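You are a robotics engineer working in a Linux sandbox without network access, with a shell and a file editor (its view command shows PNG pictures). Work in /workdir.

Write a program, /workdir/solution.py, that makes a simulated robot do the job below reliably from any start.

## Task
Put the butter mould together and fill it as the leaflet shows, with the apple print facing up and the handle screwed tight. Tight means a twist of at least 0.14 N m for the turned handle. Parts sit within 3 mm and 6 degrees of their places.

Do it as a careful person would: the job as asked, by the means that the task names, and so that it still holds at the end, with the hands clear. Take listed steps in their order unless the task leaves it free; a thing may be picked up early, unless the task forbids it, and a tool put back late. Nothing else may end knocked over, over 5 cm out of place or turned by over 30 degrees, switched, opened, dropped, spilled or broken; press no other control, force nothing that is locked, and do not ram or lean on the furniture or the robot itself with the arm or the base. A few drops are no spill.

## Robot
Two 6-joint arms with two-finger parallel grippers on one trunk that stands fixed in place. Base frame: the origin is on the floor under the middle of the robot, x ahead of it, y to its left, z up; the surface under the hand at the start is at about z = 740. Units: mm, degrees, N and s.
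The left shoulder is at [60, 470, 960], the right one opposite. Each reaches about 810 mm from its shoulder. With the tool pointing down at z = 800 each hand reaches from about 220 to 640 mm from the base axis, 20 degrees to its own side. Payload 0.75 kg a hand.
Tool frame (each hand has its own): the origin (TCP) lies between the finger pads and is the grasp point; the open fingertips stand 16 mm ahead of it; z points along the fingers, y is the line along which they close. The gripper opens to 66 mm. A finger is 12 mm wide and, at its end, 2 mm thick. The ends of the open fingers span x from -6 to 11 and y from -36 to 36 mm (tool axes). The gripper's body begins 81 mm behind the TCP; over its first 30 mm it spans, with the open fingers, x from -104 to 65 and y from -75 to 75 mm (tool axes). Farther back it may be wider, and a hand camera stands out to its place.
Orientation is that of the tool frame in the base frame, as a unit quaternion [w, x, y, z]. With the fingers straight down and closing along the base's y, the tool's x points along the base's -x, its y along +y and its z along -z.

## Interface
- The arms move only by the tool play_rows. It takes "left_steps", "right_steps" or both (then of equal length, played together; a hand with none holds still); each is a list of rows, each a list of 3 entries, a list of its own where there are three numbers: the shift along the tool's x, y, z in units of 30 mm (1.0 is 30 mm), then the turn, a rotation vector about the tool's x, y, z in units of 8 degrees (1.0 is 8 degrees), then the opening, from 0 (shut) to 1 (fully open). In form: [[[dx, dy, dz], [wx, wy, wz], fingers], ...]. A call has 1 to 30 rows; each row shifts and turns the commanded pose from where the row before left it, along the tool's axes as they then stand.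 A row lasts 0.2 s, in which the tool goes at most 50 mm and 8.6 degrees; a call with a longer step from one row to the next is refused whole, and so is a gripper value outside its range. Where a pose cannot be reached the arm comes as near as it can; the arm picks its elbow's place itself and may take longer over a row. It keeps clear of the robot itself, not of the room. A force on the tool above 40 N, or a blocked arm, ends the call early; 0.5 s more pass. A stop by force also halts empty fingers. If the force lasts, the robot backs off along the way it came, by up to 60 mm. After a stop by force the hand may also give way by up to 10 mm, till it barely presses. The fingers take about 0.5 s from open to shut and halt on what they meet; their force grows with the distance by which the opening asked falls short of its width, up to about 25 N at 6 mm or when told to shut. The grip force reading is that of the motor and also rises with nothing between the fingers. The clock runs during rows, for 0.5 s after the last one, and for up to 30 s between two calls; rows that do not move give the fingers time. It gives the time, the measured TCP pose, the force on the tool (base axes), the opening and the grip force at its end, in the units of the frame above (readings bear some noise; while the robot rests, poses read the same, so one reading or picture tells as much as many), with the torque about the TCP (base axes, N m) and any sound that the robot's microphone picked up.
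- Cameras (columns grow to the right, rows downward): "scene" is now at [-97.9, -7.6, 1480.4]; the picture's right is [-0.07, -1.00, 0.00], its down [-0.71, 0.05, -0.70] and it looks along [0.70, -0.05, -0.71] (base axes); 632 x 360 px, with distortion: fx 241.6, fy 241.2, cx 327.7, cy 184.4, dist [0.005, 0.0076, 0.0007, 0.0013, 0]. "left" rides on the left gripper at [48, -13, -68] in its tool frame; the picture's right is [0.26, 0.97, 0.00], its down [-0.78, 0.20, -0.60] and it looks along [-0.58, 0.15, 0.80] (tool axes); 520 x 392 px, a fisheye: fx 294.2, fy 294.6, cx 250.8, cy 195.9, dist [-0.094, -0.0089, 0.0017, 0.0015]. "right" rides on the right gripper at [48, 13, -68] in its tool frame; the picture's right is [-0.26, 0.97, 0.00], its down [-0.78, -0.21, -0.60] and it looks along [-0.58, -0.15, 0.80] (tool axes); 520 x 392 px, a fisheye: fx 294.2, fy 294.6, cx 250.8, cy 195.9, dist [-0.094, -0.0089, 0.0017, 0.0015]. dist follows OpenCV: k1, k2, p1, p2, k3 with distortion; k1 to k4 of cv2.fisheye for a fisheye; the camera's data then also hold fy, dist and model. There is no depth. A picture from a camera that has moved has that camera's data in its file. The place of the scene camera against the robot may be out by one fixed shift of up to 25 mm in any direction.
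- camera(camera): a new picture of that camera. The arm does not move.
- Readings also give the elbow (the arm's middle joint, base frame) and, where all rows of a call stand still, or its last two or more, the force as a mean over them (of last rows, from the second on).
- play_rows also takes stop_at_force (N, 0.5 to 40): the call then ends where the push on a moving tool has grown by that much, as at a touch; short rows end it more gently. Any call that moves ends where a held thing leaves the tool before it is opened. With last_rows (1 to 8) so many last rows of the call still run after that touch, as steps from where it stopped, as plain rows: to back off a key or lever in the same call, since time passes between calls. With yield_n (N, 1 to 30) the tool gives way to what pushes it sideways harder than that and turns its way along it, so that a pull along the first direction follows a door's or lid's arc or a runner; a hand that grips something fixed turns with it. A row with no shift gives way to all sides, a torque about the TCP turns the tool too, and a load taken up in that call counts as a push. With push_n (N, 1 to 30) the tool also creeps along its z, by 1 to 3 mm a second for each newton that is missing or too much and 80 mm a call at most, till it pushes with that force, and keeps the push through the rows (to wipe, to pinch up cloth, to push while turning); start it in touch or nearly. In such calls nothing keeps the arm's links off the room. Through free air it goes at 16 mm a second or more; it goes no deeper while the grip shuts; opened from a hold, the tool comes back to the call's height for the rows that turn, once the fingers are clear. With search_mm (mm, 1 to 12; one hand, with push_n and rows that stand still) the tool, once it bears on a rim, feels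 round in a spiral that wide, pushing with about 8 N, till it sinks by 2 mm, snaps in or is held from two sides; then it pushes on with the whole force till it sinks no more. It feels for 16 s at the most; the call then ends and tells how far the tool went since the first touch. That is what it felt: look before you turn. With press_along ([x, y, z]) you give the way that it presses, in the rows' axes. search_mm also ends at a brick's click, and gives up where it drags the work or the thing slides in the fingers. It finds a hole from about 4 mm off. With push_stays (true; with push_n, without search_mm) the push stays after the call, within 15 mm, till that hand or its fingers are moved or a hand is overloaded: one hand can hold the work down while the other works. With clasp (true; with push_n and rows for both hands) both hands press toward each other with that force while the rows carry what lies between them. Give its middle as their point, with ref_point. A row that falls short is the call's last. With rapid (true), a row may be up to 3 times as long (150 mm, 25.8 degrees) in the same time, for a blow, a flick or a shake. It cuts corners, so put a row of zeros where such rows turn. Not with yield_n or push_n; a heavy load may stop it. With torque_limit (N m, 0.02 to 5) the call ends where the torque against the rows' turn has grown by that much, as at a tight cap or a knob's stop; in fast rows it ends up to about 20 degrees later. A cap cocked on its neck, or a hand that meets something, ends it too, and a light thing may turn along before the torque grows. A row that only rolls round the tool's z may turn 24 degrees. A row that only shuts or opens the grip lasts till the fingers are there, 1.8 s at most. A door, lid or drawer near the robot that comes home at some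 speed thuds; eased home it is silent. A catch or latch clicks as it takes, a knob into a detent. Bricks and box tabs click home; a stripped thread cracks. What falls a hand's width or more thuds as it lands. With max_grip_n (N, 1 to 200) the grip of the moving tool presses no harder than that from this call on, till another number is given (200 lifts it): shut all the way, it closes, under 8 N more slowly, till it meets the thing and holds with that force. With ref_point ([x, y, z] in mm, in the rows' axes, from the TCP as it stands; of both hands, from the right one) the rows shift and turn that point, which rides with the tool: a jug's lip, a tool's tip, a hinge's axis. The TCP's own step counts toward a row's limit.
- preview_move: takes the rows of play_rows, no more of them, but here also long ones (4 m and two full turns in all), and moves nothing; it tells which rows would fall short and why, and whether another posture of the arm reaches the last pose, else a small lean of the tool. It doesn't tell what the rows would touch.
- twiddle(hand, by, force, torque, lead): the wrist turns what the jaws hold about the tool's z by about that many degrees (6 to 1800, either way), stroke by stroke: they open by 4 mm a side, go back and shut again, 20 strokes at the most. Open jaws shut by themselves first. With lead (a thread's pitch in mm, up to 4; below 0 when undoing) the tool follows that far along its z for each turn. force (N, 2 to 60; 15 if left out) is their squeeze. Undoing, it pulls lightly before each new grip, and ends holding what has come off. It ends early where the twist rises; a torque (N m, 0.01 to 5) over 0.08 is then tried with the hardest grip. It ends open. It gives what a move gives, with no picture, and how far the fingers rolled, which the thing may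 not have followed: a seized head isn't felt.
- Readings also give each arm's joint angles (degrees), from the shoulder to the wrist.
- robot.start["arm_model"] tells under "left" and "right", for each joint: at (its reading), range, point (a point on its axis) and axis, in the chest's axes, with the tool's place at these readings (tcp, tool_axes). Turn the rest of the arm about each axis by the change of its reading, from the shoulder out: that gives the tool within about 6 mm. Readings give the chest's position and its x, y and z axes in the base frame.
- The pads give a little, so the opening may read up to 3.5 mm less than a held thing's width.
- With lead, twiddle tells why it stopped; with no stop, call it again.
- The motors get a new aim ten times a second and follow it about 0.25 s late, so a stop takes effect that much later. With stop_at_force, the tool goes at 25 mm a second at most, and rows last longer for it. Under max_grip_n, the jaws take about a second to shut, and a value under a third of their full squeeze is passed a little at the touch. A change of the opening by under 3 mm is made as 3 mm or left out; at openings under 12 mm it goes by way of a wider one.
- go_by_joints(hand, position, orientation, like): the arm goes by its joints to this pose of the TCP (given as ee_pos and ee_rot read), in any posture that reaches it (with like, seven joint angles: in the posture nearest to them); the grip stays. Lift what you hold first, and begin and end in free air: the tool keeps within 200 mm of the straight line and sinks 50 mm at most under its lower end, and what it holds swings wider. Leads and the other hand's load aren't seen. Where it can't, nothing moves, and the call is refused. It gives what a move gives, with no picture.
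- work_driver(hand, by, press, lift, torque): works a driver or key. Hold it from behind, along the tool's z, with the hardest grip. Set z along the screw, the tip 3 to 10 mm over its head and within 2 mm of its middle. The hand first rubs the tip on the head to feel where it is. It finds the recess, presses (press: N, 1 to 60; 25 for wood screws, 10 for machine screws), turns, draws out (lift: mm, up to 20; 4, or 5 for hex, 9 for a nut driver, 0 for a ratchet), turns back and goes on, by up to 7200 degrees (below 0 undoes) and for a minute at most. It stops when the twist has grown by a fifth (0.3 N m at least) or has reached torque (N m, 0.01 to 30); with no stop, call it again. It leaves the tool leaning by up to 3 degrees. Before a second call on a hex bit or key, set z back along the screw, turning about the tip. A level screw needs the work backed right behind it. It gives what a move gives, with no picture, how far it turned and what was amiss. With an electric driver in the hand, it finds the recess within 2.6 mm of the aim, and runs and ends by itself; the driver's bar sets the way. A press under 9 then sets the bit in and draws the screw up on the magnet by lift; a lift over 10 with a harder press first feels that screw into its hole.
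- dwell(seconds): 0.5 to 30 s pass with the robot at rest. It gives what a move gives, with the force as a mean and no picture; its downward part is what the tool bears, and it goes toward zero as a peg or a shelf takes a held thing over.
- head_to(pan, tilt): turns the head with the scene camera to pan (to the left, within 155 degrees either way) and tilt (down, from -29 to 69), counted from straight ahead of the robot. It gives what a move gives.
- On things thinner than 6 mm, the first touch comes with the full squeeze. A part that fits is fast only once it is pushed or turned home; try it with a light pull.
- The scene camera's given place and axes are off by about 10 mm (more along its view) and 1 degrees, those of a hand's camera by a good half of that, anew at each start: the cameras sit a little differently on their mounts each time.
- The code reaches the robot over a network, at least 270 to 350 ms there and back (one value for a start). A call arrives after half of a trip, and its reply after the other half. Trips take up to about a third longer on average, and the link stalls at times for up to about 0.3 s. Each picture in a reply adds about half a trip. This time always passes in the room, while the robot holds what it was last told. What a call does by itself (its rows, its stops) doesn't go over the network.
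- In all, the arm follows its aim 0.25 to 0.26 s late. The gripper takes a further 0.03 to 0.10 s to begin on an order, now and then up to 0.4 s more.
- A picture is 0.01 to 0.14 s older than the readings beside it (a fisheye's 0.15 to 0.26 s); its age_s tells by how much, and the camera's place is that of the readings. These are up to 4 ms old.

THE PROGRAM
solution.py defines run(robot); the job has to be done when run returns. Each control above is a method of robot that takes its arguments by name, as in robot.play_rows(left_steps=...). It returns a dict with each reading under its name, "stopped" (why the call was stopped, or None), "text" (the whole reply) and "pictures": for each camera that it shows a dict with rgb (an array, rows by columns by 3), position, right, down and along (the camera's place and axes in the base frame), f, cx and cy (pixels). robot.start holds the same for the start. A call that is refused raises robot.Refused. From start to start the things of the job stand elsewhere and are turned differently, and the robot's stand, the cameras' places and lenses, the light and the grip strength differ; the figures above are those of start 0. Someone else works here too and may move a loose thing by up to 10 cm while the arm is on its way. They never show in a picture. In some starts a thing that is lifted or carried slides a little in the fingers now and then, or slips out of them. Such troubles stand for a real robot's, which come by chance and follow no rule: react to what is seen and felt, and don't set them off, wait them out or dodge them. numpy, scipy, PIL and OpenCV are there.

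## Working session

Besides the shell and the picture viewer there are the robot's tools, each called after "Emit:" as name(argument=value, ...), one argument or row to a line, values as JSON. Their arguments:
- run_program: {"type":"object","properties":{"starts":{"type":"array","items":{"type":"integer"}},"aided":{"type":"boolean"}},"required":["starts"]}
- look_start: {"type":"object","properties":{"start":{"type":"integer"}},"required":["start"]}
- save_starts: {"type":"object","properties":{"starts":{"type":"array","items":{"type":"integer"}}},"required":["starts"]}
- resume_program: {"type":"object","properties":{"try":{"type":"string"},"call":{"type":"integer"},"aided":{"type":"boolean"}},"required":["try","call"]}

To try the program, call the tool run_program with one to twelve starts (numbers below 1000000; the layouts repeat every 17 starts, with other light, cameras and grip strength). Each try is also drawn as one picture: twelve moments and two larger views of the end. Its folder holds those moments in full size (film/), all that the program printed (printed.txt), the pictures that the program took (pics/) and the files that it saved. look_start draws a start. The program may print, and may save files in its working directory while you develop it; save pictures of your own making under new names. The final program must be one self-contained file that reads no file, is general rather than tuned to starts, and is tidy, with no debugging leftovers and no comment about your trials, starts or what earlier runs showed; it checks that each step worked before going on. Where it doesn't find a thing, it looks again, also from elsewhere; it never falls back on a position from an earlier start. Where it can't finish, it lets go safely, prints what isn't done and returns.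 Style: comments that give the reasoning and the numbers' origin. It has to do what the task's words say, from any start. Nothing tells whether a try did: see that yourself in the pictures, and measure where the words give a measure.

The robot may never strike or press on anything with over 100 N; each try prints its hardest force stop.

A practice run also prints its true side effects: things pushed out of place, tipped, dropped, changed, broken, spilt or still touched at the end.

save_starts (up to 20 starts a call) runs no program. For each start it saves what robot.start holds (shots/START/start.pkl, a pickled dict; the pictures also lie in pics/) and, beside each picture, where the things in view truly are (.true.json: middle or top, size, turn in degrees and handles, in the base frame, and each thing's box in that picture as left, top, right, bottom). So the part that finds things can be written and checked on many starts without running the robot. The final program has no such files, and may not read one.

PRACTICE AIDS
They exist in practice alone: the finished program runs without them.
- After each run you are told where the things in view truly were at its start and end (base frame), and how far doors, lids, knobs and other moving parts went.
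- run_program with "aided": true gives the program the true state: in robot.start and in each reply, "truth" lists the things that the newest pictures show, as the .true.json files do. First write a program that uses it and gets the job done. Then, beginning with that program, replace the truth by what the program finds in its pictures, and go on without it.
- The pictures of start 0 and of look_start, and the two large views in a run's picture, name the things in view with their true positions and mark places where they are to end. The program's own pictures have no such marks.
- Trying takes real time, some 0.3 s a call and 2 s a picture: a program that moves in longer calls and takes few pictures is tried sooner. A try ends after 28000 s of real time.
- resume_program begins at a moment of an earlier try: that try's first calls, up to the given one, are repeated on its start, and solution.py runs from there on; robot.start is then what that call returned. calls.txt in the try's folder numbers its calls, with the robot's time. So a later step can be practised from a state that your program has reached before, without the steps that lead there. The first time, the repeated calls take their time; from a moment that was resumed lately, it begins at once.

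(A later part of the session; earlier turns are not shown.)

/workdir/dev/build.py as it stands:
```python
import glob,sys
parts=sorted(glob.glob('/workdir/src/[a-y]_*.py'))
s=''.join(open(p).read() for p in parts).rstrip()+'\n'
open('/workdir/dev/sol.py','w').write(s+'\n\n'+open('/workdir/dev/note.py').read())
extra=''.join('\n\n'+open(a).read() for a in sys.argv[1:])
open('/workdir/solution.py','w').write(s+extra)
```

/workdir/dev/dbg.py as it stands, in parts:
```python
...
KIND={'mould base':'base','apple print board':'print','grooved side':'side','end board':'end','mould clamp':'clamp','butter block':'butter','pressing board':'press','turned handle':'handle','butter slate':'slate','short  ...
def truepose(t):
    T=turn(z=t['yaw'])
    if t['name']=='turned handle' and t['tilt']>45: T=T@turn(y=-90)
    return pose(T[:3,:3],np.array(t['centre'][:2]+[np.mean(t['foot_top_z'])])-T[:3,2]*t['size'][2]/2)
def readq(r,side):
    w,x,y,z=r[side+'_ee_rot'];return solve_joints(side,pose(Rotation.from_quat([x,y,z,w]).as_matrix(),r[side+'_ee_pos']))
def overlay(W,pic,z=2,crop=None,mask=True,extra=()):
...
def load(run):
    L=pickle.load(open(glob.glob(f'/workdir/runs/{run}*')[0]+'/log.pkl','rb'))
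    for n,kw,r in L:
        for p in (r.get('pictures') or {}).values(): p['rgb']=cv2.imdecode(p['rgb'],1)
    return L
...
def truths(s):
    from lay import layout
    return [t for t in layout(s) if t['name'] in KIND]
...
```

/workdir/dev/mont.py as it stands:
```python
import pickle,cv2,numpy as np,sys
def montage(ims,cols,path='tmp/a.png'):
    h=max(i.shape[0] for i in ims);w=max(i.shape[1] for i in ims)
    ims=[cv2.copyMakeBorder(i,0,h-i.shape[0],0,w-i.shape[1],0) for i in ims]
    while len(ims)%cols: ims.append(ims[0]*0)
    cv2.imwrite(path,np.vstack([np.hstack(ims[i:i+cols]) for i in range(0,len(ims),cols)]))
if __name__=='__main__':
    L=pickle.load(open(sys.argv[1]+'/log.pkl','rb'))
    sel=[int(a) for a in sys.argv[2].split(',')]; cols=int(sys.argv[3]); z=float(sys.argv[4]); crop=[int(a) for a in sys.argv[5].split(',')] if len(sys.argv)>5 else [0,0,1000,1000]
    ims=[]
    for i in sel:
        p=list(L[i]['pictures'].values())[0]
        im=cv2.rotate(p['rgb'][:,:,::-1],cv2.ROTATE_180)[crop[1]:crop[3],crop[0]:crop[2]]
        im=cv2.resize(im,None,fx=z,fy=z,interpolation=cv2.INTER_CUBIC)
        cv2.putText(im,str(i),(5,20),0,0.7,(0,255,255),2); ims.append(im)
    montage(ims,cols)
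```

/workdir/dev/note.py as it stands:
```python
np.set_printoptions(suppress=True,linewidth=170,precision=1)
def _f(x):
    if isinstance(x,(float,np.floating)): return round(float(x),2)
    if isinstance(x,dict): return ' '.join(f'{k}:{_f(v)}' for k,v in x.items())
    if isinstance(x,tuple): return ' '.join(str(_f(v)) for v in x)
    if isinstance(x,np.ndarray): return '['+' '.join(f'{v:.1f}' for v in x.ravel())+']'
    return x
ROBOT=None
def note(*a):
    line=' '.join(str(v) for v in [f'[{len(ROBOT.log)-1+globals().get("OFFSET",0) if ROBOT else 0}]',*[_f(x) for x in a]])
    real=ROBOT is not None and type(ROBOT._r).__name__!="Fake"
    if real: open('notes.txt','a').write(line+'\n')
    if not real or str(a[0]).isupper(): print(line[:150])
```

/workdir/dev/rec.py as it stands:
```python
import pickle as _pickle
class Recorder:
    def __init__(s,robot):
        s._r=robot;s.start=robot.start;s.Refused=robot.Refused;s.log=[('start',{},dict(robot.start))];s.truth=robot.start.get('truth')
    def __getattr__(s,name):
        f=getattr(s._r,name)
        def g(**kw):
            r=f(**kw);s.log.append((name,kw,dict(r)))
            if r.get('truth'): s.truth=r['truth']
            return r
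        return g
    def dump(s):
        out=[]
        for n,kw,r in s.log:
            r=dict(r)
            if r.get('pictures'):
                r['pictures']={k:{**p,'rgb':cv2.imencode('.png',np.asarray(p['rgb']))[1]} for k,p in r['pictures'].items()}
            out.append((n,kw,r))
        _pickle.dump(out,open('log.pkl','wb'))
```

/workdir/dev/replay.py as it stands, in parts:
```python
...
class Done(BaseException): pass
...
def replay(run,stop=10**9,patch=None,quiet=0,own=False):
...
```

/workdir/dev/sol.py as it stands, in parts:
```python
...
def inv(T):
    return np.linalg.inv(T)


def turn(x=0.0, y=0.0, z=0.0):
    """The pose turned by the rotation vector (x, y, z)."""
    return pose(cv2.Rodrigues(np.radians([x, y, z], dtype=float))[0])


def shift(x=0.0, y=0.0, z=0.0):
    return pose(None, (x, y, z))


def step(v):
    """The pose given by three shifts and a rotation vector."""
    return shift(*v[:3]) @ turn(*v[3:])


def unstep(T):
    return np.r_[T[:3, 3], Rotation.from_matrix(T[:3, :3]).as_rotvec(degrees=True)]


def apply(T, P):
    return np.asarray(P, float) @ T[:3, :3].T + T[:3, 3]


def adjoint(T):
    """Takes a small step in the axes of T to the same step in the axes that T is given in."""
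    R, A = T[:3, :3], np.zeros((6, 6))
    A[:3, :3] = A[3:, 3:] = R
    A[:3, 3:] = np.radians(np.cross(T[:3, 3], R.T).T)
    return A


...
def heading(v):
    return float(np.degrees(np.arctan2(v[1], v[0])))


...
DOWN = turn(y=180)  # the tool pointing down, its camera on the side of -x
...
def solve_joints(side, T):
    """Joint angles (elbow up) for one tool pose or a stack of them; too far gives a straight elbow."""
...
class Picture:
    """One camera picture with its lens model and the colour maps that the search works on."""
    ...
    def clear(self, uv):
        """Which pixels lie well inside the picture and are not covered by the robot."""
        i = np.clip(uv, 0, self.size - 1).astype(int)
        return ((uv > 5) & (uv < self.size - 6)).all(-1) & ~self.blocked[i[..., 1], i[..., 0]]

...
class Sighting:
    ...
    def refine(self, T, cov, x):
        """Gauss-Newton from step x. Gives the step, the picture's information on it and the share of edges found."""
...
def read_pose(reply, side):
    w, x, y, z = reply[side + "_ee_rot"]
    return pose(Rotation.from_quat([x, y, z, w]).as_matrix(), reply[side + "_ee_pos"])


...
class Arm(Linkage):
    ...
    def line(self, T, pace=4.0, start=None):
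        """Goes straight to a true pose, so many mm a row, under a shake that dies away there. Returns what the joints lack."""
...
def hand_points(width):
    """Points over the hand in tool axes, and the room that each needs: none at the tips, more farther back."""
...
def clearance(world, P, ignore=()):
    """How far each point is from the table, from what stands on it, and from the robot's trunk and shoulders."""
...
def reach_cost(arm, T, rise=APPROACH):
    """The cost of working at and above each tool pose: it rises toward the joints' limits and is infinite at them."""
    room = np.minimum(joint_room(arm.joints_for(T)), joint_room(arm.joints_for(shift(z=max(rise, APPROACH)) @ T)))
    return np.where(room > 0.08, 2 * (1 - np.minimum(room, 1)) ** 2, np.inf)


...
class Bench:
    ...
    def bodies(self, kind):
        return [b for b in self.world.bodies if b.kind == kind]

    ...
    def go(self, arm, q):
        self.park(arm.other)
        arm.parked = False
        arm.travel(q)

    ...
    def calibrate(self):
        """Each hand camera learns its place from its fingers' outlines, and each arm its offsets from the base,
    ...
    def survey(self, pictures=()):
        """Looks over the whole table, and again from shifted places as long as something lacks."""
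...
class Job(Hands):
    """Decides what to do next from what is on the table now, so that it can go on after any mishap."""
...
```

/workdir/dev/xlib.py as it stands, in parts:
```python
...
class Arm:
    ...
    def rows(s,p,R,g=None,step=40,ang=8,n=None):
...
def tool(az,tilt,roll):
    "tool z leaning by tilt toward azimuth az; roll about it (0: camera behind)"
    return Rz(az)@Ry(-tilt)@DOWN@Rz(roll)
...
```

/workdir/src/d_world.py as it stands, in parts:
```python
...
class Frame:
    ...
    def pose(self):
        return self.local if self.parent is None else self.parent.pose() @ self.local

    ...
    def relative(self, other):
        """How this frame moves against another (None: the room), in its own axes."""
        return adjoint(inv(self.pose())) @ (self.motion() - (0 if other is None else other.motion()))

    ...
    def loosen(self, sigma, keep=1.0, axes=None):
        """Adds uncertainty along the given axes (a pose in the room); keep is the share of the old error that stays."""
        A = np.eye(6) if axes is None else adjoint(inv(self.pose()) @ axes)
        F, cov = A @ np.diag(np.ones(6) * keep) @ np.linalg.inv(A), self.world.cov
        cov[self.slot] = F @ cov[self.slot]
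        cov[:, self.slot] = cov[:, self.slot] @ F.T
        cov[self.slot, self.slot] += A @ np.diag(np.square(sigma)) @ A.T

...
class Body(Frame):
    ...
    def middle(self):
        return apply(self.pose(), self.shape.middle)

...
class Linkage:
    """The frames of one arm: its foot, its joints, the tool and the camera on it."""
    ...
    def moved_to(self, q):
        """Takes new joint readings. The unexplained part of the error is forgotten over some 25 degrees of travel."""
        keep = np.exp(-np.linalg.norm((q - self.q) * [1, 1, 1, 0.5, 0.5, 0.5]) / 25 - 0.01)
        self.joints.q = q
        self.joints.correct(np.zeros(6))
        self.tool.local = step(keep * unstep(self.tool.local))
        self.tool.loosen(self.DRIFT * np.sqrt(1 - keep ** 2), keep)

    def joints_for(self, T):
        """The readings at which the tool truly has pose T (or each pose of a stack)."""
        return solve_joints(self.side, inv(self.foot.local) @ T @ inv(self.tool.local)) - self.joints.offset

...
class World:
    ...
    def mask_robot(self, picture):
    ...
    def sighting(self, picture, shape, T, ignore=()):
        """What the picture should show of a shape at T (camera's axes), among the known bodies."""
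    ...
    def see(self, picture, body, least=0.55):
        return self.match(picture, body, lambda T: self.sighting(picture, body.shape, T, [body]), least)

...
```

```bash
cd /workdir && sed -n 11,37p runs/021_start11/notes.txt | cut -c1-130; python dev/replay.py 021_start11 181 181 1.5 2>&1 | tail -8 | cut -c1-150; cp tmp/a.png tmp/b.png;  python dev/replay.py 021_start11 250 250 1.5 2>&1 | tail -14 | cut -c1-150; python - <<'E'
import cv2,numpy as np
cv2.imwrite('/workdir/tmp/a.png',np.hstack([cv2.imread('/workdir/tmp/b.png'),cv2.imread('/workdir/tmp/a.png')]))
E
```

```text
[60] site 44 [300.0 0.0 105.0] 1.66 []
[63] confirm base:0.83
[66] confirm base:0.82
[67] at grip [1.2 1.1 -2.7 -0.5 0.2 0.1]
[68] gripped 57.6 33.1
[71] hold 1.0 [1.9 -0.1 -2.1 0.1 -0.5 0.1]
[73] hold 1.0 [1.9 -0.1 -2.1 0.1 -0.6 0.1]
[77] set down [-0.2 -1.6 0.1 -0.2 0.1 0.2]
[80] confirm base:0.82
[80] site 44 [300.0 0.0 105.0] 1.66 []
[84] confirm base:0.8
[88] confirm base:0.78
[90] at grip [1.2 0.3 -2.6 -0.0 0.2 -0.1]
[91] gripped 57.6 33.4
[94] hold 1.0 [1.7 0.3 -2.1 0.5 -1.3 -0.0]
[97] hold 1.0 [1.7 0.3 -2.1 0.6 -1.3 0.0]
[100] set down [-0.7 2.4 0.2 0.2 0.3 0.1]
[103] confirm base:0.83
[103] site 44 [300.0 0.0 105.0] 1.66 []
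[105] confirm base:0.76
[108] confirm base:0.79
[109] at grip [-0.1 -0.1 1.2 -0.0 -0.1 0.1]
[110] gripped 57.6 33.1
[113] hold 1.0 [0.1 0.2 1.3 0.3 -1.2 0.1]
[115] hold 1.0 [0.1 0.2 1.2 0.3 -1.2 0.1]
[119] set down [-1.9 2.5 0.6 0.3 0.6 0.0]
[122] confirm base:0.76
    181 ['side'] n 111 view 0.46 x0 [0. 0. 0. 0. 0. 0.] x [ 0.1 -0.8  0.2 -0.3  0.2  0.1] share 0.32 col 0.95
    181 ['side'] n 157 view 0.61 x0 [-0.9  0.6  1.5 -5.5  1.9  0.6] x [-0.5 -0.8  0.8 -6.8  0.6  0.2] share 0.73 col 1.00
    181 ['base'] n 225 view 0.22 x0 [0. 0. 0. 0. 0. 0.] x [-0.5  0.  -0.4 -0.   0.1  0.1] share 0.79 col 1.00
    181 ['print'] n 54 view 0.49 x0 [0. 0. 0. 0. 0. 0.] x [-0.3  0.3  0.1 -0.  -0.1  0.1] share 0.87 col 1.00
    181 ['slate'] n 56 view 0.19 x0 [0. 0. 0. 0. 0. 0.] x [-0.3 -0.   0.5 -0.1  0.1 -0. ] share 0.98 col 1.00
    181 ['butter'] n 57 view 0.59 x0 [0. 0. 0. 0. 0. 0.] x [-0.1 -0.1 -0.   0.  -0.  -0. ] share 0.86 col 0.91
    250 ['end'] n 94 view 1.00 x0 [0. 0. 0. 0. 0. 0.] x [ 0.5  0.5 -0.4  0.  -0.7 -0.1] share 0.34 col 0.66
    250 ['end'] n 77 view 1.00 x0 [-1.7  0.4 -0.1  0.   0.5  0.5] x [-1.1  0.3  0.  -0.  -0.1  0.2] share 0.28 col 0.61
    250 ['base'] n 129 view 0.15 x0 [0. 0. 0. 0. 0. 0.] x [-1.1 -0.1  1.8 -0.1  0.2 -0. ] share 0.69 col 0.93
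    250 ['slate'] n 68 view 0.42 x0 [0. 0. 0. 0. 0. 0.] x [ 0.4  0.6  0.2 -0.  -0.  -0. ] share 0.71 col 0.96
    250 ['end'] n 35 view 0.45 x0 [0. 0. 0. 0. 0. 0.] x [ 0.2 -0.3 -0.1  0.   0.1 -0.1] share 0.09 col 0.67
    250 ['short rack'] n 137 view 0.49 x0 [0. 0. 0. 0. 0. 0.] x [ 0.7  0.9 -0.3  0.   0.   0.2] share 0.29 col 0.53
    250 ['clamp'] n 49 view 0.27 x0 [0. 0. 0. 0. 0. 0.] x [ 1.9 -0.2 -1.3  0.  -0.1  0.2] share 0.63 col 0.87
    250 ['clamp'] n 49 view 0.27 x0 [ 1.4 -0.5 -1.2  0.  -0.2  0.1] x [ 1.9 -0.3 -1.3  0.  -0.1  0.2] share 0.59 col 0.87
    250 ['clamp'] n 57 view 0.29 x0 [0. 0. 0. 0. 0. 0.] x [-0.6 -0.6  0.  -0.  -0.   0. ] share 0.28 col 0.61
    250 ['butter'] n 32 view 0.14 x0 [0. 0. 0. 0. 0. 0.] x [-0. -0.  0.  0.  0.  0.] share 0.07 col 0.33
    250 ['handle'] n 135 view 1.00 x0 [0. 0. 0. 0. 0. 0.] x [ 0.1 -0.1 -0.2 -0.   0.   0. ] share 0.42 col 0.65
```

View /workdir/tmp/a.png

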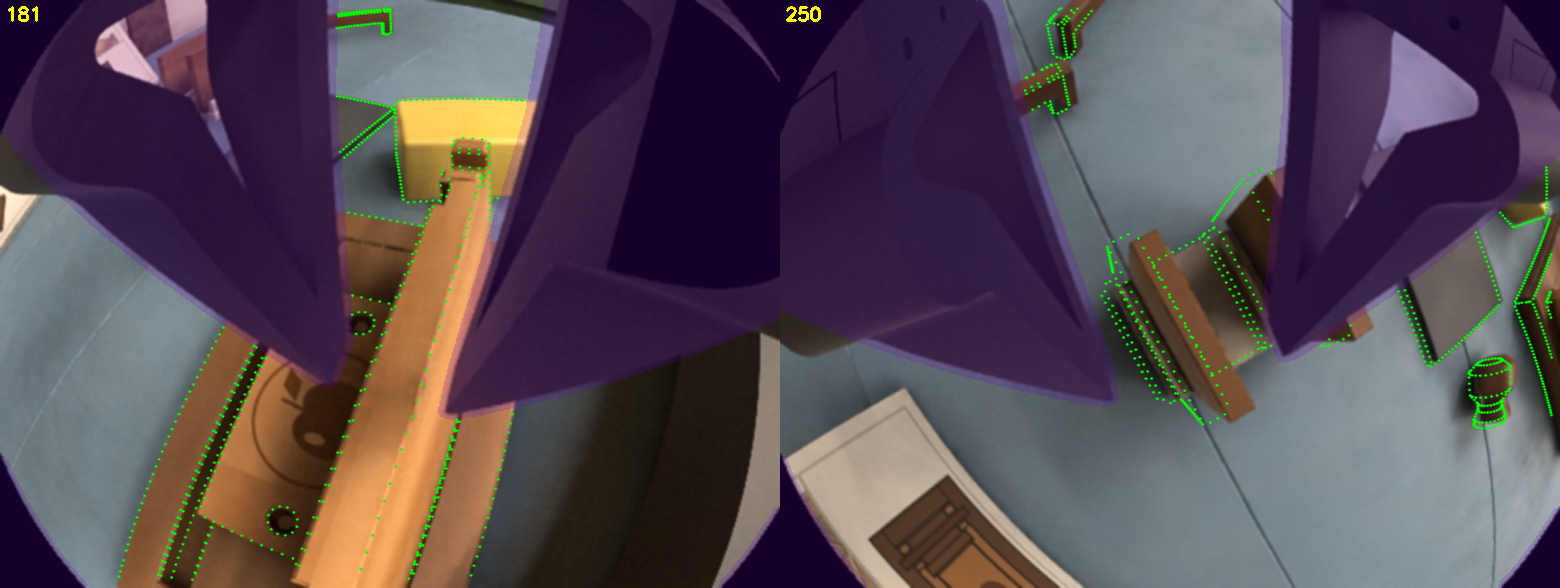

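```bash
cd /workdir && cat > dev/t4.py <<'E'
from replay import *
run,n=sys.argv[1],int(sys.argv[2])
def patch(G):
    o0=G['World'].observe
    def observe(s,p,*a,**k):
        if p.index==n: G['P']=p;raise Done()
        return o0(s,p,*a,**k)
    G['World'].observe=observe
G=replay(run,n+1,patch,10**9,own=True);W=G['WORLD'];p=G['P'];arm=p.arm
print('q',arm.q,'offset',arm.joints.offset,'tool',unstep(arm.tool.local),'cam',unstep(arm.camera.local))
for b in W.bodies:
    H=b.relative(arm.camera);print(b.kind,b.middle(),round(heading(b.pose()[:3,0]),1),np.sqrt(np.diag(H@W.cov@H.T)))
ims=[overlay(W,p,1.5)]
T0=arm.pose();arm.tool.loosen([5,5,5,1.5,1.5,1.5])
first=[b for b in W.bodies if b.kind=='end']
for k in range(2): print({b.kind:v and round(v,2) for b,v in G['World'].observe.__closure__[0].cell_contents(W,p,first).items()} if 0 else [(b.kind,W.see(p,b)) for b in first+[b for b in W.bodies if b not in first]])
print('tool change',unstep(inv(T0)@arm.pose()))
ims.append(overlay(W,p,1.5));montage(ims,2)
E
cd dev && python t4.py 021_start11 250 | cut -c1-420; python -c "
from dbg import *
for t in truths(11): print(t['name'],t['centre'],t['yaw'])"
```

```text
q [ 18.2  55.8  42.1  25.9  72.  112.5] offset [ 0.   0.2 -0.6  2.5 -4.2  0. ] tool [-0.  0. -0.  0.  0.  0.] cam [ 45.2  13.8 -69.2 -25.  -32.6 101.4]
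base [300.6  -0.2 757. ] -74.6 [1.1 1.  1.2 0.2 0.2 0.2]
long rack [587.7 359.9 749.4] 76.1 [1.8 1.7 1.7 0.2 0.2 0.3]
side [266.4  -9.7 793.2] -74.8 [1.2 1.1 1.3 0.3 0.2 0.2]
side [335.9   8.1 792.6] 104.9 [1.2 1.  1.3 0.2 0.5 0.2]
short rack [ 608.5 -189.8  749.5] 93.2 [0.8 0.7 0.6 0.2 0.2 0.3]
end [ 634.8 -189.1  781.3] -176.8 [0.7 0.8 0.6 0.2 0.3 0.4]
end [ 582.5 -192.4  781.4] 2.8 [0.7 0.8 0.6 0.2 0.3 0.3]
butter [ 329.9 -187.7  762. ] 36.0 [0.8 1.  1.  0.2 0.2 0.2]
print [301.7   0.5 770.7] -74.8 [1.  1.  1.2 0.4 0.2 0.2]
press [462.9 504.  755.5] 109.2 [0.8 2.2 2.1 0.2 0.2 0.2]
clamp [ 680.4 -319.3  758.7] 96.1 [0.9 0.9 0.7 0.2 0.2 0.2]
clamp [ 582.8 -392.1  758.7] 132.0 [0.9 0.8 0.8 0.2 0.2 0.2]
handle [459.7 -55.6 756.8] -106.1 [0.8 0.7 0.9 0.2 0.2 0.2]
slate [ 457.3 -164.1  743.3] 91.2 [0.9 0.7 0.7 0.2 0.2 0.2]
[('end', np.float64(0.9861762099406298)), ('end', np.float64(0.9384615384615385)), ('base', np.float64(0.9246575342465754)), ('long rack', None), ('side', None), ('side', None), ('short rack', np.float64(0.5999045463938553)), ('butter', None), ('print', None), ('press', None), ('clamp', np.float64(0.9009351053021171)), ('clamp', np.float64(1.0)), ('handle', np.float64(0.7934435923205744)), ('slate', np.float64(1.0))]
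[('end', np.float64(0.97441865977119)), ('end', np.float64(0.9692307692307692)), ('base', np.float64(0.9375)), ('long rack', None), ('side', None), ('side', None), ('short rack', np.float64(0.5593682199022761)), ('butter', None), ('print', None), ('press', None), ('clamp', np.float64(0.9007020016962831)), ('clamp', np.float64(1.0)), ('handle', np.float64(0.7972539512827845)), ('slate', np.float64(1.0))]
tool change [-2.7  8.7  0.7  0.1 -0.2  0.7]
```

View /workdir/tmp/a.png

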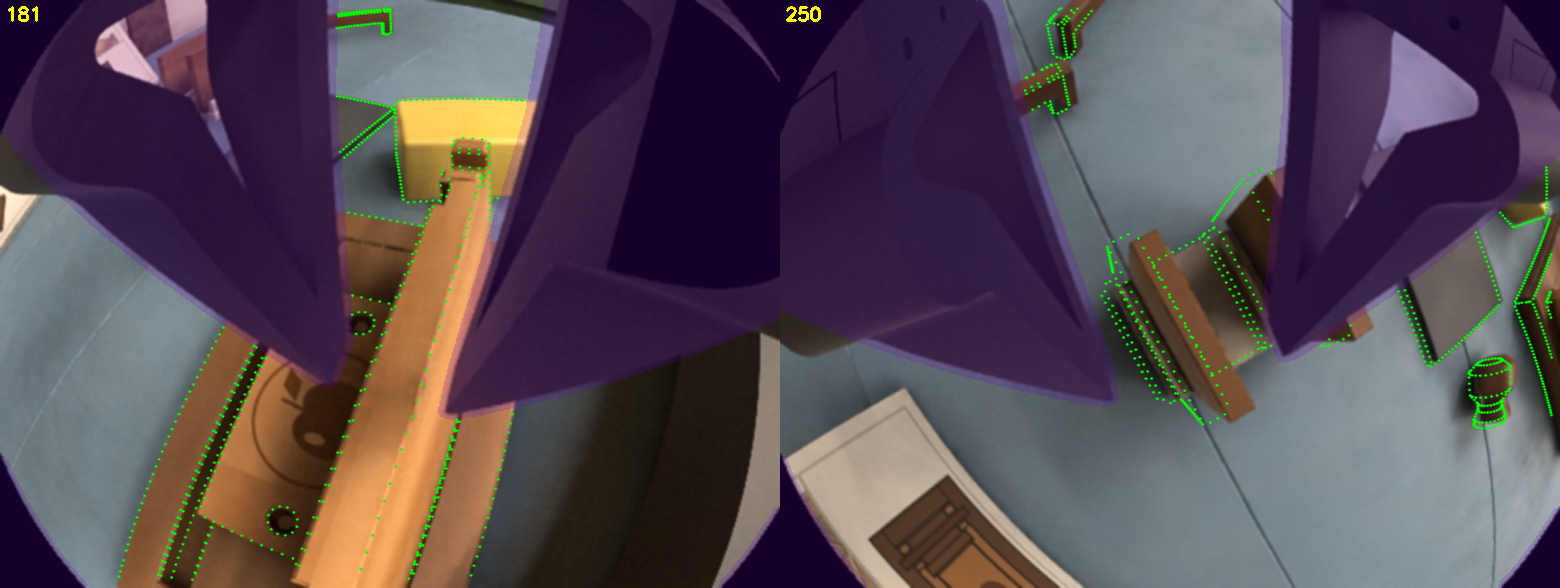

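```bash
cd /workdir/dev && cat mont.py; python - <<'E'
from dbg import *
for run in('021_start11','021_start14'):
  L=load(run);last=None;out=[]
  for i,(n,kw,r) in enumerate(L):
    if n!='camera': last=r;continue
    s=kw['camera']
    if s=='scene': continue
    p=r['pictures'][s];T=read_pose(last,s)@step(Linkage.MOUNT[s]);d=np.array(p['position'])-T[:3,3]
    if np.linalg.norm(d)>0.7: out.append((i,s,d.round(1).tolist(),p.get('age_s')))
  print(run,len(out),out[:30])
print([k for k in r],[k for k in p])
L=load('021_start11')
for i in (247,248,257,258,259):
    n,kw,r=L[i]
    if n=='play_rows': print(i,r['clock'],r['right_ee_pos'],r['right_force'],readq(r,'right'),r['right_joint angles'],r['chest position'],len(kw.get('right_steps',[])))
E
```

```text
import pickle,cv2,numpy as np,sys
def montage(ims,cols,path='tmp/a.png'):
    h=max(i.shape[0] for i in ims);w=max(i.shape[1] for i in ims)
    ims=[cv2.copyMakeBorder(i,0,h-i.shape[0],0,w-i.shape[1],0) for i in ims]
    while len(ims)%cols: ims.append(ims[0]*0)
    cv2.imwrite(path,np.vstack([np.hstack(ims[i:i+cols]) for i in range(0,len(ims),cols)]))
if __name__=='__main__':
    L=pickle.load(open(sys.argv[1]+'/log.pkl','rb'))
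    sel=[int(a) for a in sys.argv[2].split(',')]; cols=int(sys.argv[3]); z=float(sys.argv[4]); crop=[int(a) for a in sys.argv[5].split(',')] if len(sys.argv)>5 else [0,0,1000,1000]
    ims=[]
    for i in sel:
        p=list(L[i]['pictures'].values())[0]
        im=cv2.rotate(p['rgb'][:,:,::-1],cv2.ROTATE_180)[crop[1]:crop[3],crop[0]:crop[2]]
        im=cv2.resize(im,None,fx=z,fy=z,interpolation=cv2.INTER_CUBIC)
        cv2.putText(im,str(i),(5,20),0,0.7,(0,255,255),2); ims.append(im)
    montage(ims,cols)
021_start11 49 [(7, 'left', [-0.3, 0.6, 0.1], 0.222), (11, 'left', [-0.3, 0.8, 0.3], 0.239), (13, 'left', [0.1, 1.6, 0.2], 0.237), (17, 'left', [-0.4, 1.1, -0.1], 0.24), (27, 'right', [-0.5, -0.5, -0.5], 0.198), (31, 'right', [-0.7, -0.6, -0.1], 0.196), (35, 'right', [0.2, -0.8, 0.1], 0.199), (39, 'right', [-0.4, -0.8, -0.5], 0.203), (46, 'left', [-0.0, 0.7, 0.1], 0.222), (50, 'left', [-0.2, 1.2, 0.4], 0.239), (52, 'left', [-0.3, 0.7, 0.1], 0.224), (54, 'left', [-0.3, 0.7, 0.1], 0.226), (56, 'left', [-0.4, 0.6, 0.1], 0.22), (58, 'left', [-0.4, 0.6, 0.2], 0.215), (63, 'left', [-0.4, 0.6, 0.5], 0.226), (66, 'left', [-0.1, 0.8, 0.1], 0.235), (71, 'left', [0.1, 0.8, 0.3], 0.228), (73, 'left', [-0.1, 0.9, 0.2], 0.23), (80, 'left', [-0.4, 0.9, 0.4], 0.233), (84, 'right', [-0.1, -0.7, -0.1], 0.173), (88, 'right', [-0.4, -0.7, -0.1], 0.197), (97, 'right', [-0.3, -0.7, -0.5], 0.175), (105, 'right', [-0.5, -0.7, -0.1], 0.201), (108, 'right', [-0.4, -0.7, -0.3], 0.2), (122, 'right', [-0.6, -0.6, -0.2], 0.198), (125, 'left', [-0.4, 0.7, 0.1], 0.215), (128, 'left', [-0.2, 0.9, 0.0], 0.223), (135, 'left', [-0.3, 0.7, 0.4], 0.235), (139, 'left', [-0.5, 1.0, 0.3], 0.211), (141, 'left', [-0.4, 0.6, 0.0], 0.225)]
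021_start14 46 [(7, 'left', [-1.2, 0.1, -0.0], 0.17), (9, 'left', [-1.3, 0.0, -0.0], 0.192), (11, 'left', [-0.9, -0.1, -0.1], 0.172), (13, 'left', [-1.9, 0.2, 0.4], 0.171), (15, 'left', [-1.4, 0.1, -0.3], 0.194), (17, 'left', [-1.3, 0.5, -0.0], 0.177), (21, 'right', [0.5, -1.0, 0.1], 0.212), (23, 'right', [0.4, -0.9, 0.1], 0.21), (25, 'right', [0.7, -0.6, -0.1], 0.223), (27, 'right', [0.1, -0.6, -0.3], 0.232), (29, 'right', [0.6, -0.9, 0.2], 0.202), (33, 'right', [0.5, -0.9, -0.0], 0.228), (35, 'right', [0.6, -1.1, 0.1], 0.211), (37, 'right', [0.8, -1.0, 0.1], 0.206), (39, 'right', [0.2, -0.7, 0.0], 0.212), (43, 'right', [0.5, -0.9, 0.2], 0.215), (46, 'left', [-1.0, 0.2, 0.2], 0.17), (48, 'left', [-0.9, -0.3, -0.0], 0.179), (50, 'left', [-1.2, 0.3, 0.1], 0.178), (52, 'left', [-1.1, -0.1, -0.0], 0.171), (54, 'left', [-1.2, 0.3, 0.1], 0.171), (56, 'left', [-1.4, 0.4, 0.1], 0.178), (58, 'left', [-1.0, -0.0, -0.1], 0.17), (62, 'left', [-1.3, 0.1, 0.0], 0.176), (65, 'left', [-1.0, 0.1, -0.1], 0.175), (74, 'left', [-1.2, 0.5, 0.0], 0.169), (80, 'left', [-1.1, 0.4, -0.0], 0.182), (82, 'left', [-1.1, 0.4, 0.1], 0.191), (85, 'left', [-1.1, 0.7, 0.1], 0.169), (93, 'left', [-1.1, 0.4, 0.2], 0.18)]
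['stopped', 'text', 'taken', 'pictures'] ['position', 'right', 'down', 'along', 'f', 'cx', 'cy', 'fy', 'dist', 'model', 'age_s', 'rgb']
247 738.4 [238.0, -627.7, 996.0] [1.1, -0.5, 0.2] [-40.58 -18.6  121.74  -1.16  81.21  -0.44] [-40.6, -18.7, 0.0, 121.8, -1.2, 81.2, -0.4] [-0.1, 0.1, 960.1] 0
248 744.2 [619.7, -198.9, 860.0] [-16.5, -6.0, 0.6] [ 18.17  55.82  42.14  25.94  71.97 112.48] [18.1, 55.9, 0.0, 42.1, 26.0, 72.0, 112.4] [-0.1, 0.1, 960.1] 25
258 770.8 [620.6, -201.5, 860.7] [-16.4, -4.6, 0.8] [ 17.94  55.68  42.26  25.84  71.98 111.86] [17.9, 55.7, 0.0, 42.2, 25.8, 72.0, 111.8] [-0.1, 0.1, 960.1] 17
```

```bash
cd /workdir/dev && sed -i "s#path='tmp/a.png'#path='/workdir/tmp/a.png'#" mont.py && python - <<'E'
from dbg import *
for run in('021_start11','021_start14'):
  L=load(run);last=None;out={'left':[],'right':[]}
  for i,(n,kw,r) in enumerate(L):
    if n!='camera': last=r;continue
    s=kw['camera']
    if s=='scene': continue
    p=r['pictures'][s];out[s].append((i,*apply(inv(read_pose(last,s)),p['position'])))
  for s,a in out.items():
    a=np.array(a);d=a[:,1:]-np.median(a[:,1:],0)
    print(run,s,[(int(i),x.round(1).tolist()) for i,x in zip(a[:,0],d) if np.linalg.norm(x)>0.8])
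L=load('021_start11');print(L[249][2]['text'],L[249][2]['taken'])
print(np.array([a[0]+a[1] for a in L[248][1]['right_steps']])[-6:]*[30,30,30,8,8,8])
E
```

```text
021_start11 left [(13, [0.4, 1.0, -0.3]), (17, [0.3, -0.8, 0.1]), (46, [-0.7, 0.6, 0.0]), (58, [-1.1, 0.5, -0.0]), (63, [-1.0, -0.7, -0.3]), (66, [-0.8, -0.9, 0.0]), (71, [-0.6, -0.9, -0.2]), (128, [-0.6, 0.9, 0.1]), (152, [-1.2, 0.0, 0.2]), (155, [-1.3, 0.3, 0.1]), (161, [-1.1, 0.2, -0.0]), (184, [0.7, 0.0, -0.5]), (188, [-0.2, -0.9, -0.3]), (220, [-1.1, 0.1, -0.2]), (223, [-0.9, 0.4, 0.1]), (229, [-1.1, 0.2, 0.0])]
021_start11 right [(27, [0.3, 0.9, 0.2]), (39, [0.7, 0.4, 0.3]), (97, [0.4, 0.7, 0.4]), (214, [0.2, 0.8, 0.0]), (249, [-0.5, 0.5, -0.5]), (263, [1.0, 0.1, 0.0])]
021_start14 left [(11, [-0.6, -0.5, 0.1]), (13, [0.4, -0.9, -0.4]), (17, [-0.5, -1.1, -0.0]), (54, [-0.3, -0.8, 0.1]), (58, [-0.9, 1.1, 0.2]), (138, [-2.2, 0.5, 0.0]), (141, [-1.7, 1.0, 0.1]), (147, [-1.7, 0.8, 0.1]), (150, [-2.3, 0.2, 0.0]), (154, [-2.2, 0.3, 0.2])]
021_start14 right [(27, [1.0, 0.8, 0.1]), (39, [0.9, 0.5, 0.0]), (43, [-0.7, 1.1, -0.2])]
taken 
[[21.24  4.   19.57  0.36  1.27  2.51]
 [21.04  1.24 20.16  0.49  1.24  2.51]
 [20.53 -1.44 20.67  0.62  1.19  2.5 ]
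 [18.73 -3.75 20.06  0.7   1.08  2.38]
 [14.09 -4.55 16.15  0.63  0.81  1.88]
 [ 8.9  -4.05 10.95  0.52  0.49  1.26]]
```

```bash
cd /workdir && cat > dev/x_5.py <<'E'
def run(robot):
    global ROBOT
    ROBOT=robot=Recorder(robot)
    try:
        J=Job(robot);J.survey(J.calibrate());rng=np.random.default_rng(1)
        for arm in J.arms:
            n=0;arm.opening=66.0
            for _ in range(3000):
                b=J.world.bodies[rng.integers(len(J.world.bodies))]
                T=shift(*b.middle()+[0,0,rng.uniform(70,130)])@turn(z=rng.uniform(0,360))@turn(y=-rng.uniform(0,45))@DOWN
                if not np.isfinite(reach_cost(arm,T)) or clearance(J.world,apply(T,hand_points(66)[0])).min()<40: continue
                try: J.go(arm,arm.joints_for(T))
                except Trouble as e: note('TROUBLE',e);continue
                if n%2: arm.line(T)
                robot.camera(camera=arm.side);n+=1
                if n>=30: break
    finally: robot.dump()
E
python dev/build.py dev/rec.py dev/note.py dev/x_5.py; cat dev/lay.py; sed -n 1,60p dev/ba2.py | cut -c1-200
```

```text
import sys; sys.path.insert(0,'dev')
from models0 import *; from mont import montage
import json,glob
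def layout(s):
    th={}
    for f in glob.glob(f'shots/{s}/pics/*.true.json')+[g for k in range(101,141) if k%17==s%17 for g in glob.glob(f'shots/{k}/pics/*.true.json')]:
        for t in json.load(open(f))['things']:
            th[(t['name'],round(t['centre'][0]/8),round(t['centre'][1]/8))]=t
    out=[]
    for t in th.values():
        if not any(o['name']==t['name'] and np.hypot(o['centre'][0]-t['centre'][0],o['centre'][1]-t['centre'][1])<15 for o in out): out.append(t)
    return out
if __name__=='__main__':
  ims=[]
  for s in range(17):
    k=.42;im=np.full((270,480,3),255,np.uint8)
    px=lambda x,y:(int(240-y*k),int(270-(x-180)*k))
    for sy in(470,-470): cv2.circle(im,px(60,sy),int(590*k),(200,200,200),1)
    L=layout(s)
    for t in L:
        T=truepose(t);c=np.array(t['centre'][:2]);R=Rz(t['yaw'])[:2,:2];h=np.array(t['size'][:2])/2
        P=[px(*(c+R@(h*v))) for v in([1,1],[1,-1],[-1,-1],[-1,1])]
        col={'mould base':(0,0,0),'butter block':(0,200,220),'apple print board':(0,160,0),'pressing board':(200,0,200),'turned handle':(0,0,255),'mould clamp':(0,0,140),'grooved side':(255,100,0),'end board':(255,0,0)}.get(t['name'],(150,150,150))
        cv2.polylines(im,[np.array(P)],True,col,1,cv2.LINE_AA)
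        if t['name']=='turned handle': cv2.line(im,px(*c),px(*(c+T[:2,2]*60)),col,1)
    cv2.putText(im,f'{s} ({len(L)})',(5,20),0,.6,(0,0,0),1);cv2.rectangle(im,(0,0),(479,269),(0,0,0));ims.append(im)
  montage(ims,4)
from dbg import *
import sol
def bundle(W,items,T0,sig0,fixed=('bl',),rounds=(1.5,1.2,1,1,1),skip=()):
    "items: (pic, camera pose); bodies in W static"
    d=dict(DIM);keys=[k for k in d if k not in skip];nd=len(keys);B=W.bodies;nb=len(B);N=nd+6*nb+6*len(items);C=[c for _,c in items]
    for sig in rounds:
        S=make_shapes(type('G',(),d));S1={}
        for k,key in enumerate(keys):
            for e in(.01,-.01):
                s=make_shapes(type('G',(),{**d,key:d[key]+e}))
                if all(len(s[n].points)==len(S[n].points) for n in S): break
            S1[k]=(e,{n:s[n] for n in S if len(s[n].points)==len(S[n].points) and np.abs(s[n].points-S[n].points).max()>1e-7})
        for b in B: b.shape=S[b.kind]
        H=np.zeros((N,N));g=np.zeros(N);rs=[]
        for i,(pic,_) in enumerate(items):
            oth=[(b.shape,inv(C[i])@b.pose()) for b in B]
            for bi,b in enumerate(B):
                T=oth[bi][1]
                if np.linalg.norm(T[:3,3])>330: continue
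                s=Sighting(pic,b.shape,T,oth)
                if len(s.points)<15: continue
                eye=inv(T)[:3,3];P0=b.shape.outline(eye)[0];idx=np.linalg.norm(s.points[:,None]-P0,axis=2).argmin(1)
                uv,n,J=s.linearise(T);J=np.einsum('ni,nij->nj',n,J);off,w=pic.find_edges(uv,n,sig)
                w=w/(1+(off/(.6*sig))**2)**2*np.where(s.out.any(1),1,.5);rs+=list(off[w>.2]);w=w/(.09*(2+.5*np.bincount(s.edge,w)[s.edge]))
                cols=[];JJ=[]
                for k,(e,ss) in S1.items():
                    if b.kind in ss:
                        P1=ss[b.kind].outline(eye)[0]
                        if len(P1)==len(P0): cols.append(k);JJ.append(np.clip(((P1-P0)[idx]*J[:,:3]).sum(1)/e,-8,8))
                JJ+=list(J.T)+list((-J@adjoint(inv(T))).T);cols+=list(nd+6*bi+np.arange(6))+list(nd+6*nb+6*i+np.arange(6))
                JJ=np.array(JJ).T;H[np.ix_(cols,cols)]+=JJ.T@(JJ*w[:,None]);g[cols]+=JJ.T@(w*off)
        for k,key in enumerate(keys):
            s_=.02 if key in fixed else 2;H[k,k]+=1/s_**2;g[k]+=(DIM[key]-d[key])/s_**2
        for bi,b in enumerate(B):
            j=nd+6*bi+np.arange(6);H[j,j]+=1/sig0[bi]**2;g[j]+=unstep(inv(b.pose())@T0[bi])/sig0[bi]**2
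        j=np.arange(nd+6*nb,N);H[j,j]+=np.tile([1,1,1,10,10,10],len(items))
        x=np.linalg.solve(H,g)
        for k,key in enumerate(keys): d[key]+=x[k]
        for bi,b in enumerate(B): b.correct(x[nd+6*bi:][:6])
        for i in range(len(C)): C[i]=C[i]@step(x[nd+6*nb+6*i:][:6])
        print(sig,np.std(rs).round(3),len(rs))
    sd=np.sqrt(np.diag(np.linalg.inv(H)))
    print(' '.join(f'{k}={d[k]:.2f}({sd[i]:.2f})' for i,k in enumerate(keys)))
    for bi,b in enumerate(B): print(b.kind,unstep(inv(T0[bi])@b.pose()))
    return d,C
if __name__=='__main__':
    L=pickle.load(open('runs/005_start13/log.pkl','rb'));TH=pickle.load(open('tmp/ba13.pkl','rb'))[1]
    W=World();A={s:Linkage(W,s,readq(L[0]['state'],s)) for s in('left','right')};T0=[];S0=[]
    for t in TH:
        T=truepose(t);sg=np.array([.4,.4,.02,.02,.02,.4] if t['tilt']<45 else [.3,.5,.5,.5,1,.5])
        if KIND[t['name']] in('side','end'): sg[3:5]=.1
        Body(W,KIND[t['name']],None,T,sg);T0.append(T);S0.append(sg)
    items=[]
    for n,i in enumerate([33,34,35]+list(range(62))):
        r=L[i];s=list(r['pictures'])[0]
        for k in A: A[k].moved_to(readq(r['state'],k));A[k].width=66
        p=Picture(r['pictures'][s],A[s]);W.mask_robot(p);o=W.observe(p)
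        if n>2: items.append((p,A[s].camera.pose()))
    d,C=bundle(W,items,T0,S0,fixed=('bl','pt','sH','stud'))
    pickle.dump((d,[b.pose() for b in W.bodies]),open('tmp/ba_out.pkl','wb'))
```

Emit:
run_program(
  starts=[11,14,2],
)

```text
start 11: the program ran to its end; ended at 589 s after 223 calls; force stops 0; side effects: none; picture: runs/022_start11/film.png
truly, at the start (base frame, mm): mould base middle [449.0, 53.0, 756.0], turned -178.0 degrees; apple print board middle [451.0, 317.0, 746.0], turned 7.0 degrees; grooved side middle [564.0, 354.0, 786.0], turned -105.0 degrees; end board middle [568.0, -199.0, 781.0], turned 3.0 degrees; mould clamp middle [664.0, -327.0, 759.0], turned 95.0 degrees; grooved side middle [618.0, 340.0, 786.0], turned 75.0 degrees; end board middle [619.0, -197.0, 781.0], turned 3.0 degrees; mould clamp middle [566.0, -398.0, 759.0], turned -49.0 degrees; butter block middle [318.0, -191.0, 762.0], turned -145.0 degrees; pressing board middle [461.0, 496.0, 755.0], turned 108.0 degrees; turned handle middle [449.0, -62.0, 757.0], turned 72.0 degrees; butter slate middle [445.0, -170.0, 743.0], turned -90.0 degrees; short rack middle [593.0, -198.0, 750.0], turned -87.0 degrees
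truly, at the end (base frame, mm): mould base middle [449.0, 53.0, 756.0], turned -178.0 degrees; apple print board middle [451.0, 317.0, 746.0], turned 7.0 degrees; grooved side middle [564.0, 354.0, 786.0], turned -105.0 degrees; end board middle [568.0, -199.0, 781.0], turned 3.0 degrees; mould clamp middle [664.0, -327.0, 759.0], turned 95.0 degrees; grooved side middle [618.0, 340.0, 786.0], turned 75.0 degrees; end board middle [619.0, -197.0, 781.0], turned 3.0 degrees; mould clamp middle [566.0, -398.0, 759.0], turned -49.0 degrees; butter block middle [318.0, -191.0, 762.0], turned -145.0 degrees; pressing board middle [461.0, 496.0, 755.0], turned 108.0 degrees; turned handle middle [449.0, -62.0, 757.0], turned 72.0 degrees; butter slate middle [445.0, -170.0, 743.0], turned -90.0 degrees; short rack middle [593.0, -198.0, 750.0], turned -87.0 degrees; leaflet middle [807.0, -4.0, 873.0], turned -77.0 degrees

start 14: the program ran to its end; ended at 607 s after 224 calls; force stops 0; side effects: none; picture: runs/022_start14/film.png
truly, at the start (base frame, mm): mould base middle [517.0, 34.0, 756.0], turned 164.0 degrees; apple print board middle [457.0, 332.0, 746.0], turned -63.0 degrees; grooved side middle [585.0, 245.0, 786.0], turned -70.0 degrees; end board middle [632.0, -192.0, 781.0], turned -32.0 degrees; mould clamp middle [582.0, -338.0, 759.0], turned 70.0 degrees; grooved side middle [637.0, 264.0, 786.0], turned 110.0 degrees; end board middle [676.0, -220.0, 781.0], turned -32.0 degrees; mould clamp middle [303.0, -179.0, 759.0], turned -168.0 degrees; butter block middle [470.0, -190.0, 769.0], turned -164.0 degrees; pressing board middle [289.0, 317.0, 755.0], turned -140.0 degrees; turned handle middle [419.0, -416.0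, 757.0], turned -166.0 degrees; butter slate middle [466.0, -151.0, 743.0], turned -107.0 degrees; short rack middle [654.0, -206.0, 750.0], turned -122.0 degrees
truly, at the end (base frame, mm): mould base middle [517.0, 34.0, 756.0], turned 164.0 degrees; apple print board middle [457.0, 332.0, 746.0], turned -63.0 degrees; grooved side middle [585.0, 245.0, 786.0], turned -70.0 degrees; end board middle [632.0, -192.0, 781.0], turned -32.0 degrees; mould clamp middle [582.0, -338.0, 759.0], turned 70.0 degrees; grooved side middle [637.0, 264.0, 786.0], turned 110.0 degrees; end board middle [676.0, -220.0, 781.0], turned -32.0 degrees; mould clamp middle [303.0, -179.0, 759.0], turned -168.0 degrees; butter block middle [470.0, -190.0, 769.0], turned -164.0 degrees; pressing board middle [289.0, 317.0, 755.0], turned -140.0 degrees; turned handle middle [419.0, -416.0, 757.0], turned -166.0 degrees; short rack middle [654.0, -206.0, 750.0], turned -122.0 degrees; butter slate middle [466.0, -151.0, 743.0], turned -107.0 degrees; leaflet middle [819.0, 41.0, 873.0], turned -90.0 degrees

start 2: the program ran to its end; ended at 594 s after 223 calls; force stops 0; side effects: none; picture: runs/022_start2/film.png
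truly, at the start (base frame, mm): mould base middle [552.0, 33.0, 756.0], turned -169.0 degrees; apple print board middle [331.0, 20.0, 746.0], turned 58.0 degrees; grooved side middle [542.0, 339.0, 786.0], turned -66.0 degrees; end board middle [548.0, -178.0, 781.0], turned 3.0 degrees; mould clamp middle [662.0, -231.0, 759.0], turned 15.0 degrees; grooved side middle [592.0, 363.0, 786.0], turned 114.0 degrees; end board middle [600.0, -176.0, 781.0], turned 3.0 degrees; mould clamp middle [639.0, -389.0, 759.0], turned 39.0 degrees; butter block middle [362.0, -192.0, 766.0], turned 37.0 degrees; pressing board middle [402.0, 300.0, 755.0], turned 23.0 degrees; turned handle middle [537.0, -388.0, 757.0], turned -117.0 degrees; butter slate middle [446.0, -161.0, 743.0], turned -75.0 degrees; short rack middle [574.0, -177.0, 750.0], turned -87.0 degrees; long rack middle [567.0, 351.0, 750.0], turned -66.0 degrees
truly, at the end (base frame, mm): mould base middle [552.0, 33.0, 756.0], turned -169.0 degrees; apple print board middle [331.0, 20.0, 746.0], turned 58.0 degrees; grooved side middle [542.0, 339.0, 786.0], turned -66.0 degrees; end board middle [548.0, -178.0, 781.0], turned 3.0 degrees; mould clamp middle [662.0, -231.0, 759.0], turned 15.0 degrees; grooved side middle [592.0, 363.0, 786.0], turned 114.0 degrees; end board middle [600.0, -176.0, 781.0], turned 3.0 degrees; mould clamp middle [639.0, -389.0, 759.0], turned 39.0 degrees; butter block middle [362.0, -192.0, 766.0], turned 37.0 degrees; pressing board middle [402.0, 300.0, 755.0], turned 23.0 degrees; turned handle middle [537.0, -388.0, 757.0], turned -117.0 degrees; short rack middle [574.0, -177.0, 750.0], turned -87.0 degrees; butter slate middle [446.0, -161.0, 743.0], turned -75.0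 degrees; leaflet middle [803.0, 93.0, 873.0], turned -95.0 degrees
```

```bash
cd /workdir && cat > dev/cal1.py <<'E'
"measure true camera poses in a log against the true layout"
from dbg import *
run=sys.argv[1];s=int(run.split('start')[1]);L=load(run)
Linkage.DRIFT=np.array([3,3,3,.5,.5,.5])
W=World();A={k:Linkage(W,k,readq(L[0][2],k)) for k in('left','right')}
for t in truths(s):
    k=KIND[t['name']]
    if k in('handle','butter','slate') or 'rack' in k: continue
    Body(W,k,None,truepose(t),np.array([.3,.3,.02,.02,.02,.3]))
out=[];cur=[]
m0=World.see
def see(W,p,b,least=.55):
    r=m0(W,p,b,.7)
    if r: cur.append(b)
    return r
World.see=see
pics=[];prev={k:a.q for k,a in A.items()};way={}
for i,(n,kw,r) in enumerate(L):
    if 'left_ee_pos' in r:
        last=r
        for k in A:
            if kw.get(k+'_steps'):
                # direction of each joint's last motion, from the commanded rows
                T=read_pose(r,k);rows=kw[k+'_steps']
                for d,w,o in rows[::-1][:3]: T=T@inv(step(np.r_[np.array(d)*30,np.array(w)*8]))
                way[k]=solve_joints(k,read_pose(r,k))-solve_joints(k,T)
    if n=='camera' and kw['camera']!='scene': pics.append((i,kw['camera'],r['pictures'][kw['camera']],last,dict(way)))
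for n,(i,k,d,r,way) in enumerate(pics[2:7]+[p for p in pics if p[1]=='right'][2:6]+pics):
    for a in A.values(): a.moved_to(readq(r,a.side));a.width=r[a.side+'_gripper_width']
    p=Picture(d,A[k]);W.mask_robot(p);cur.clear();W.observe(p)
    if n<9 or not cur: continue
    C=A[k].camera.pose()
    for it in range(2):
        I=np.eye(6)*1e-4;g=np.zeros(6)
        for b in cur:
            T=inv(C)@b.pose();S=W.sighting(p,b.shape,T,[b])
            if len(S.points)<20: continue
            x,info,pull,share=S.refine(T,np.diag([1,1,1,.3,.3,.3]),np.zeros(6))
            if share<.6: continue
            F=np.linalg.inv(np.eye(6)+info@np.diag([.3,.3,.2,.1,.1,.3])**2)
            H=-adjoint(inv(T));I+=H.T@F@info@H;g+=H.T@F@pull
        if it==0: C=C@step(np.linalg.solve(I+np.diag([.2,.2,.2,4,4,4]),g))
    out.append(dict(i=i,side=k,q=readq(r,k),C=C,I=I,g=g,way=way.get(k,np.zeros(6)),n=len(cur),chest=(r['chest position'],r['chest axes']),force=r[k+'_force'],torque=r[k+'_wrist_torque']))
pickle.dump(out,open(f'/workdir/tmp/cal_{run}.pkl','wb'));print(run,len(out),len(pics),[(k,a.joints.offset) for k,a in A.items()])
E
cd dev; (python cal1.py 022_start11 & python cal1.py 022_start14; wait; python cal1.py 022_start2) 2>&1 | tail
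```

```text
022_start11 0 85 [('left', array([0., 0., 0., 0., 0., 0.])), ('right', array([0., 0., 0., 0., 0., 0.]))]
022_start14 0 85 [('left', array([0., 0., 0., 0., 0., 0.])), ('right', array([0., 0., 0., 0., 0., 0.]))]
022_start2 0 86 [('left', array([0., 0., 0., 0., 0., 0.])), ('right', array([0., 0., 0., 0., 0., 0.]))]
```

```bash
cd /workdir && ls shots | head -50 | tr '\n' ' '; sed -i "s#f'shots/#f'/workdir/shots/#g; s#sys.path.insert(0,'dev')#sys.path.insert(0,'/workdir/dev')#" dev/lay.py; (python dev/cal1.py 022_start11 & python dev/cal1.py 022_start14; wait; python dev/cal1.py 022_start2) 2>&1 | tail
```

```text
0 1 10 101 102 103 104 105 106 107 108 109 11 110 111 112 113 114 115 116 117 118 119 12 120 121 122 123 124 125 126 127 128 129 13 130 131 132 133 134 135 136 137 138 139 14 140 15 16 2 022_start11 85 85 [('left', array([-0.89,  0.31, -0.3 ,  3.26,  0.18, -2.99])), ('right', array([-0.49, -0.65,  1.06,  2.71, -4.53,  1.14]))]
022_start14 84 85 [('left', array([-0.88,  0.13,  0.37,  2.41, -2.34,  2.13])), ('right', array([-0.07,  0.45, -0.7 , -0.57,  2.55,  0.98]))]
022_start2 83 86 [('left', array([ 0.24,  0.34, -0.57, -0.2 ,  2.2 ,  0.97])), ('right', array([-0.23, -0.02, -0.22,  0.5 ,  0.75, -2.12]))]
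```

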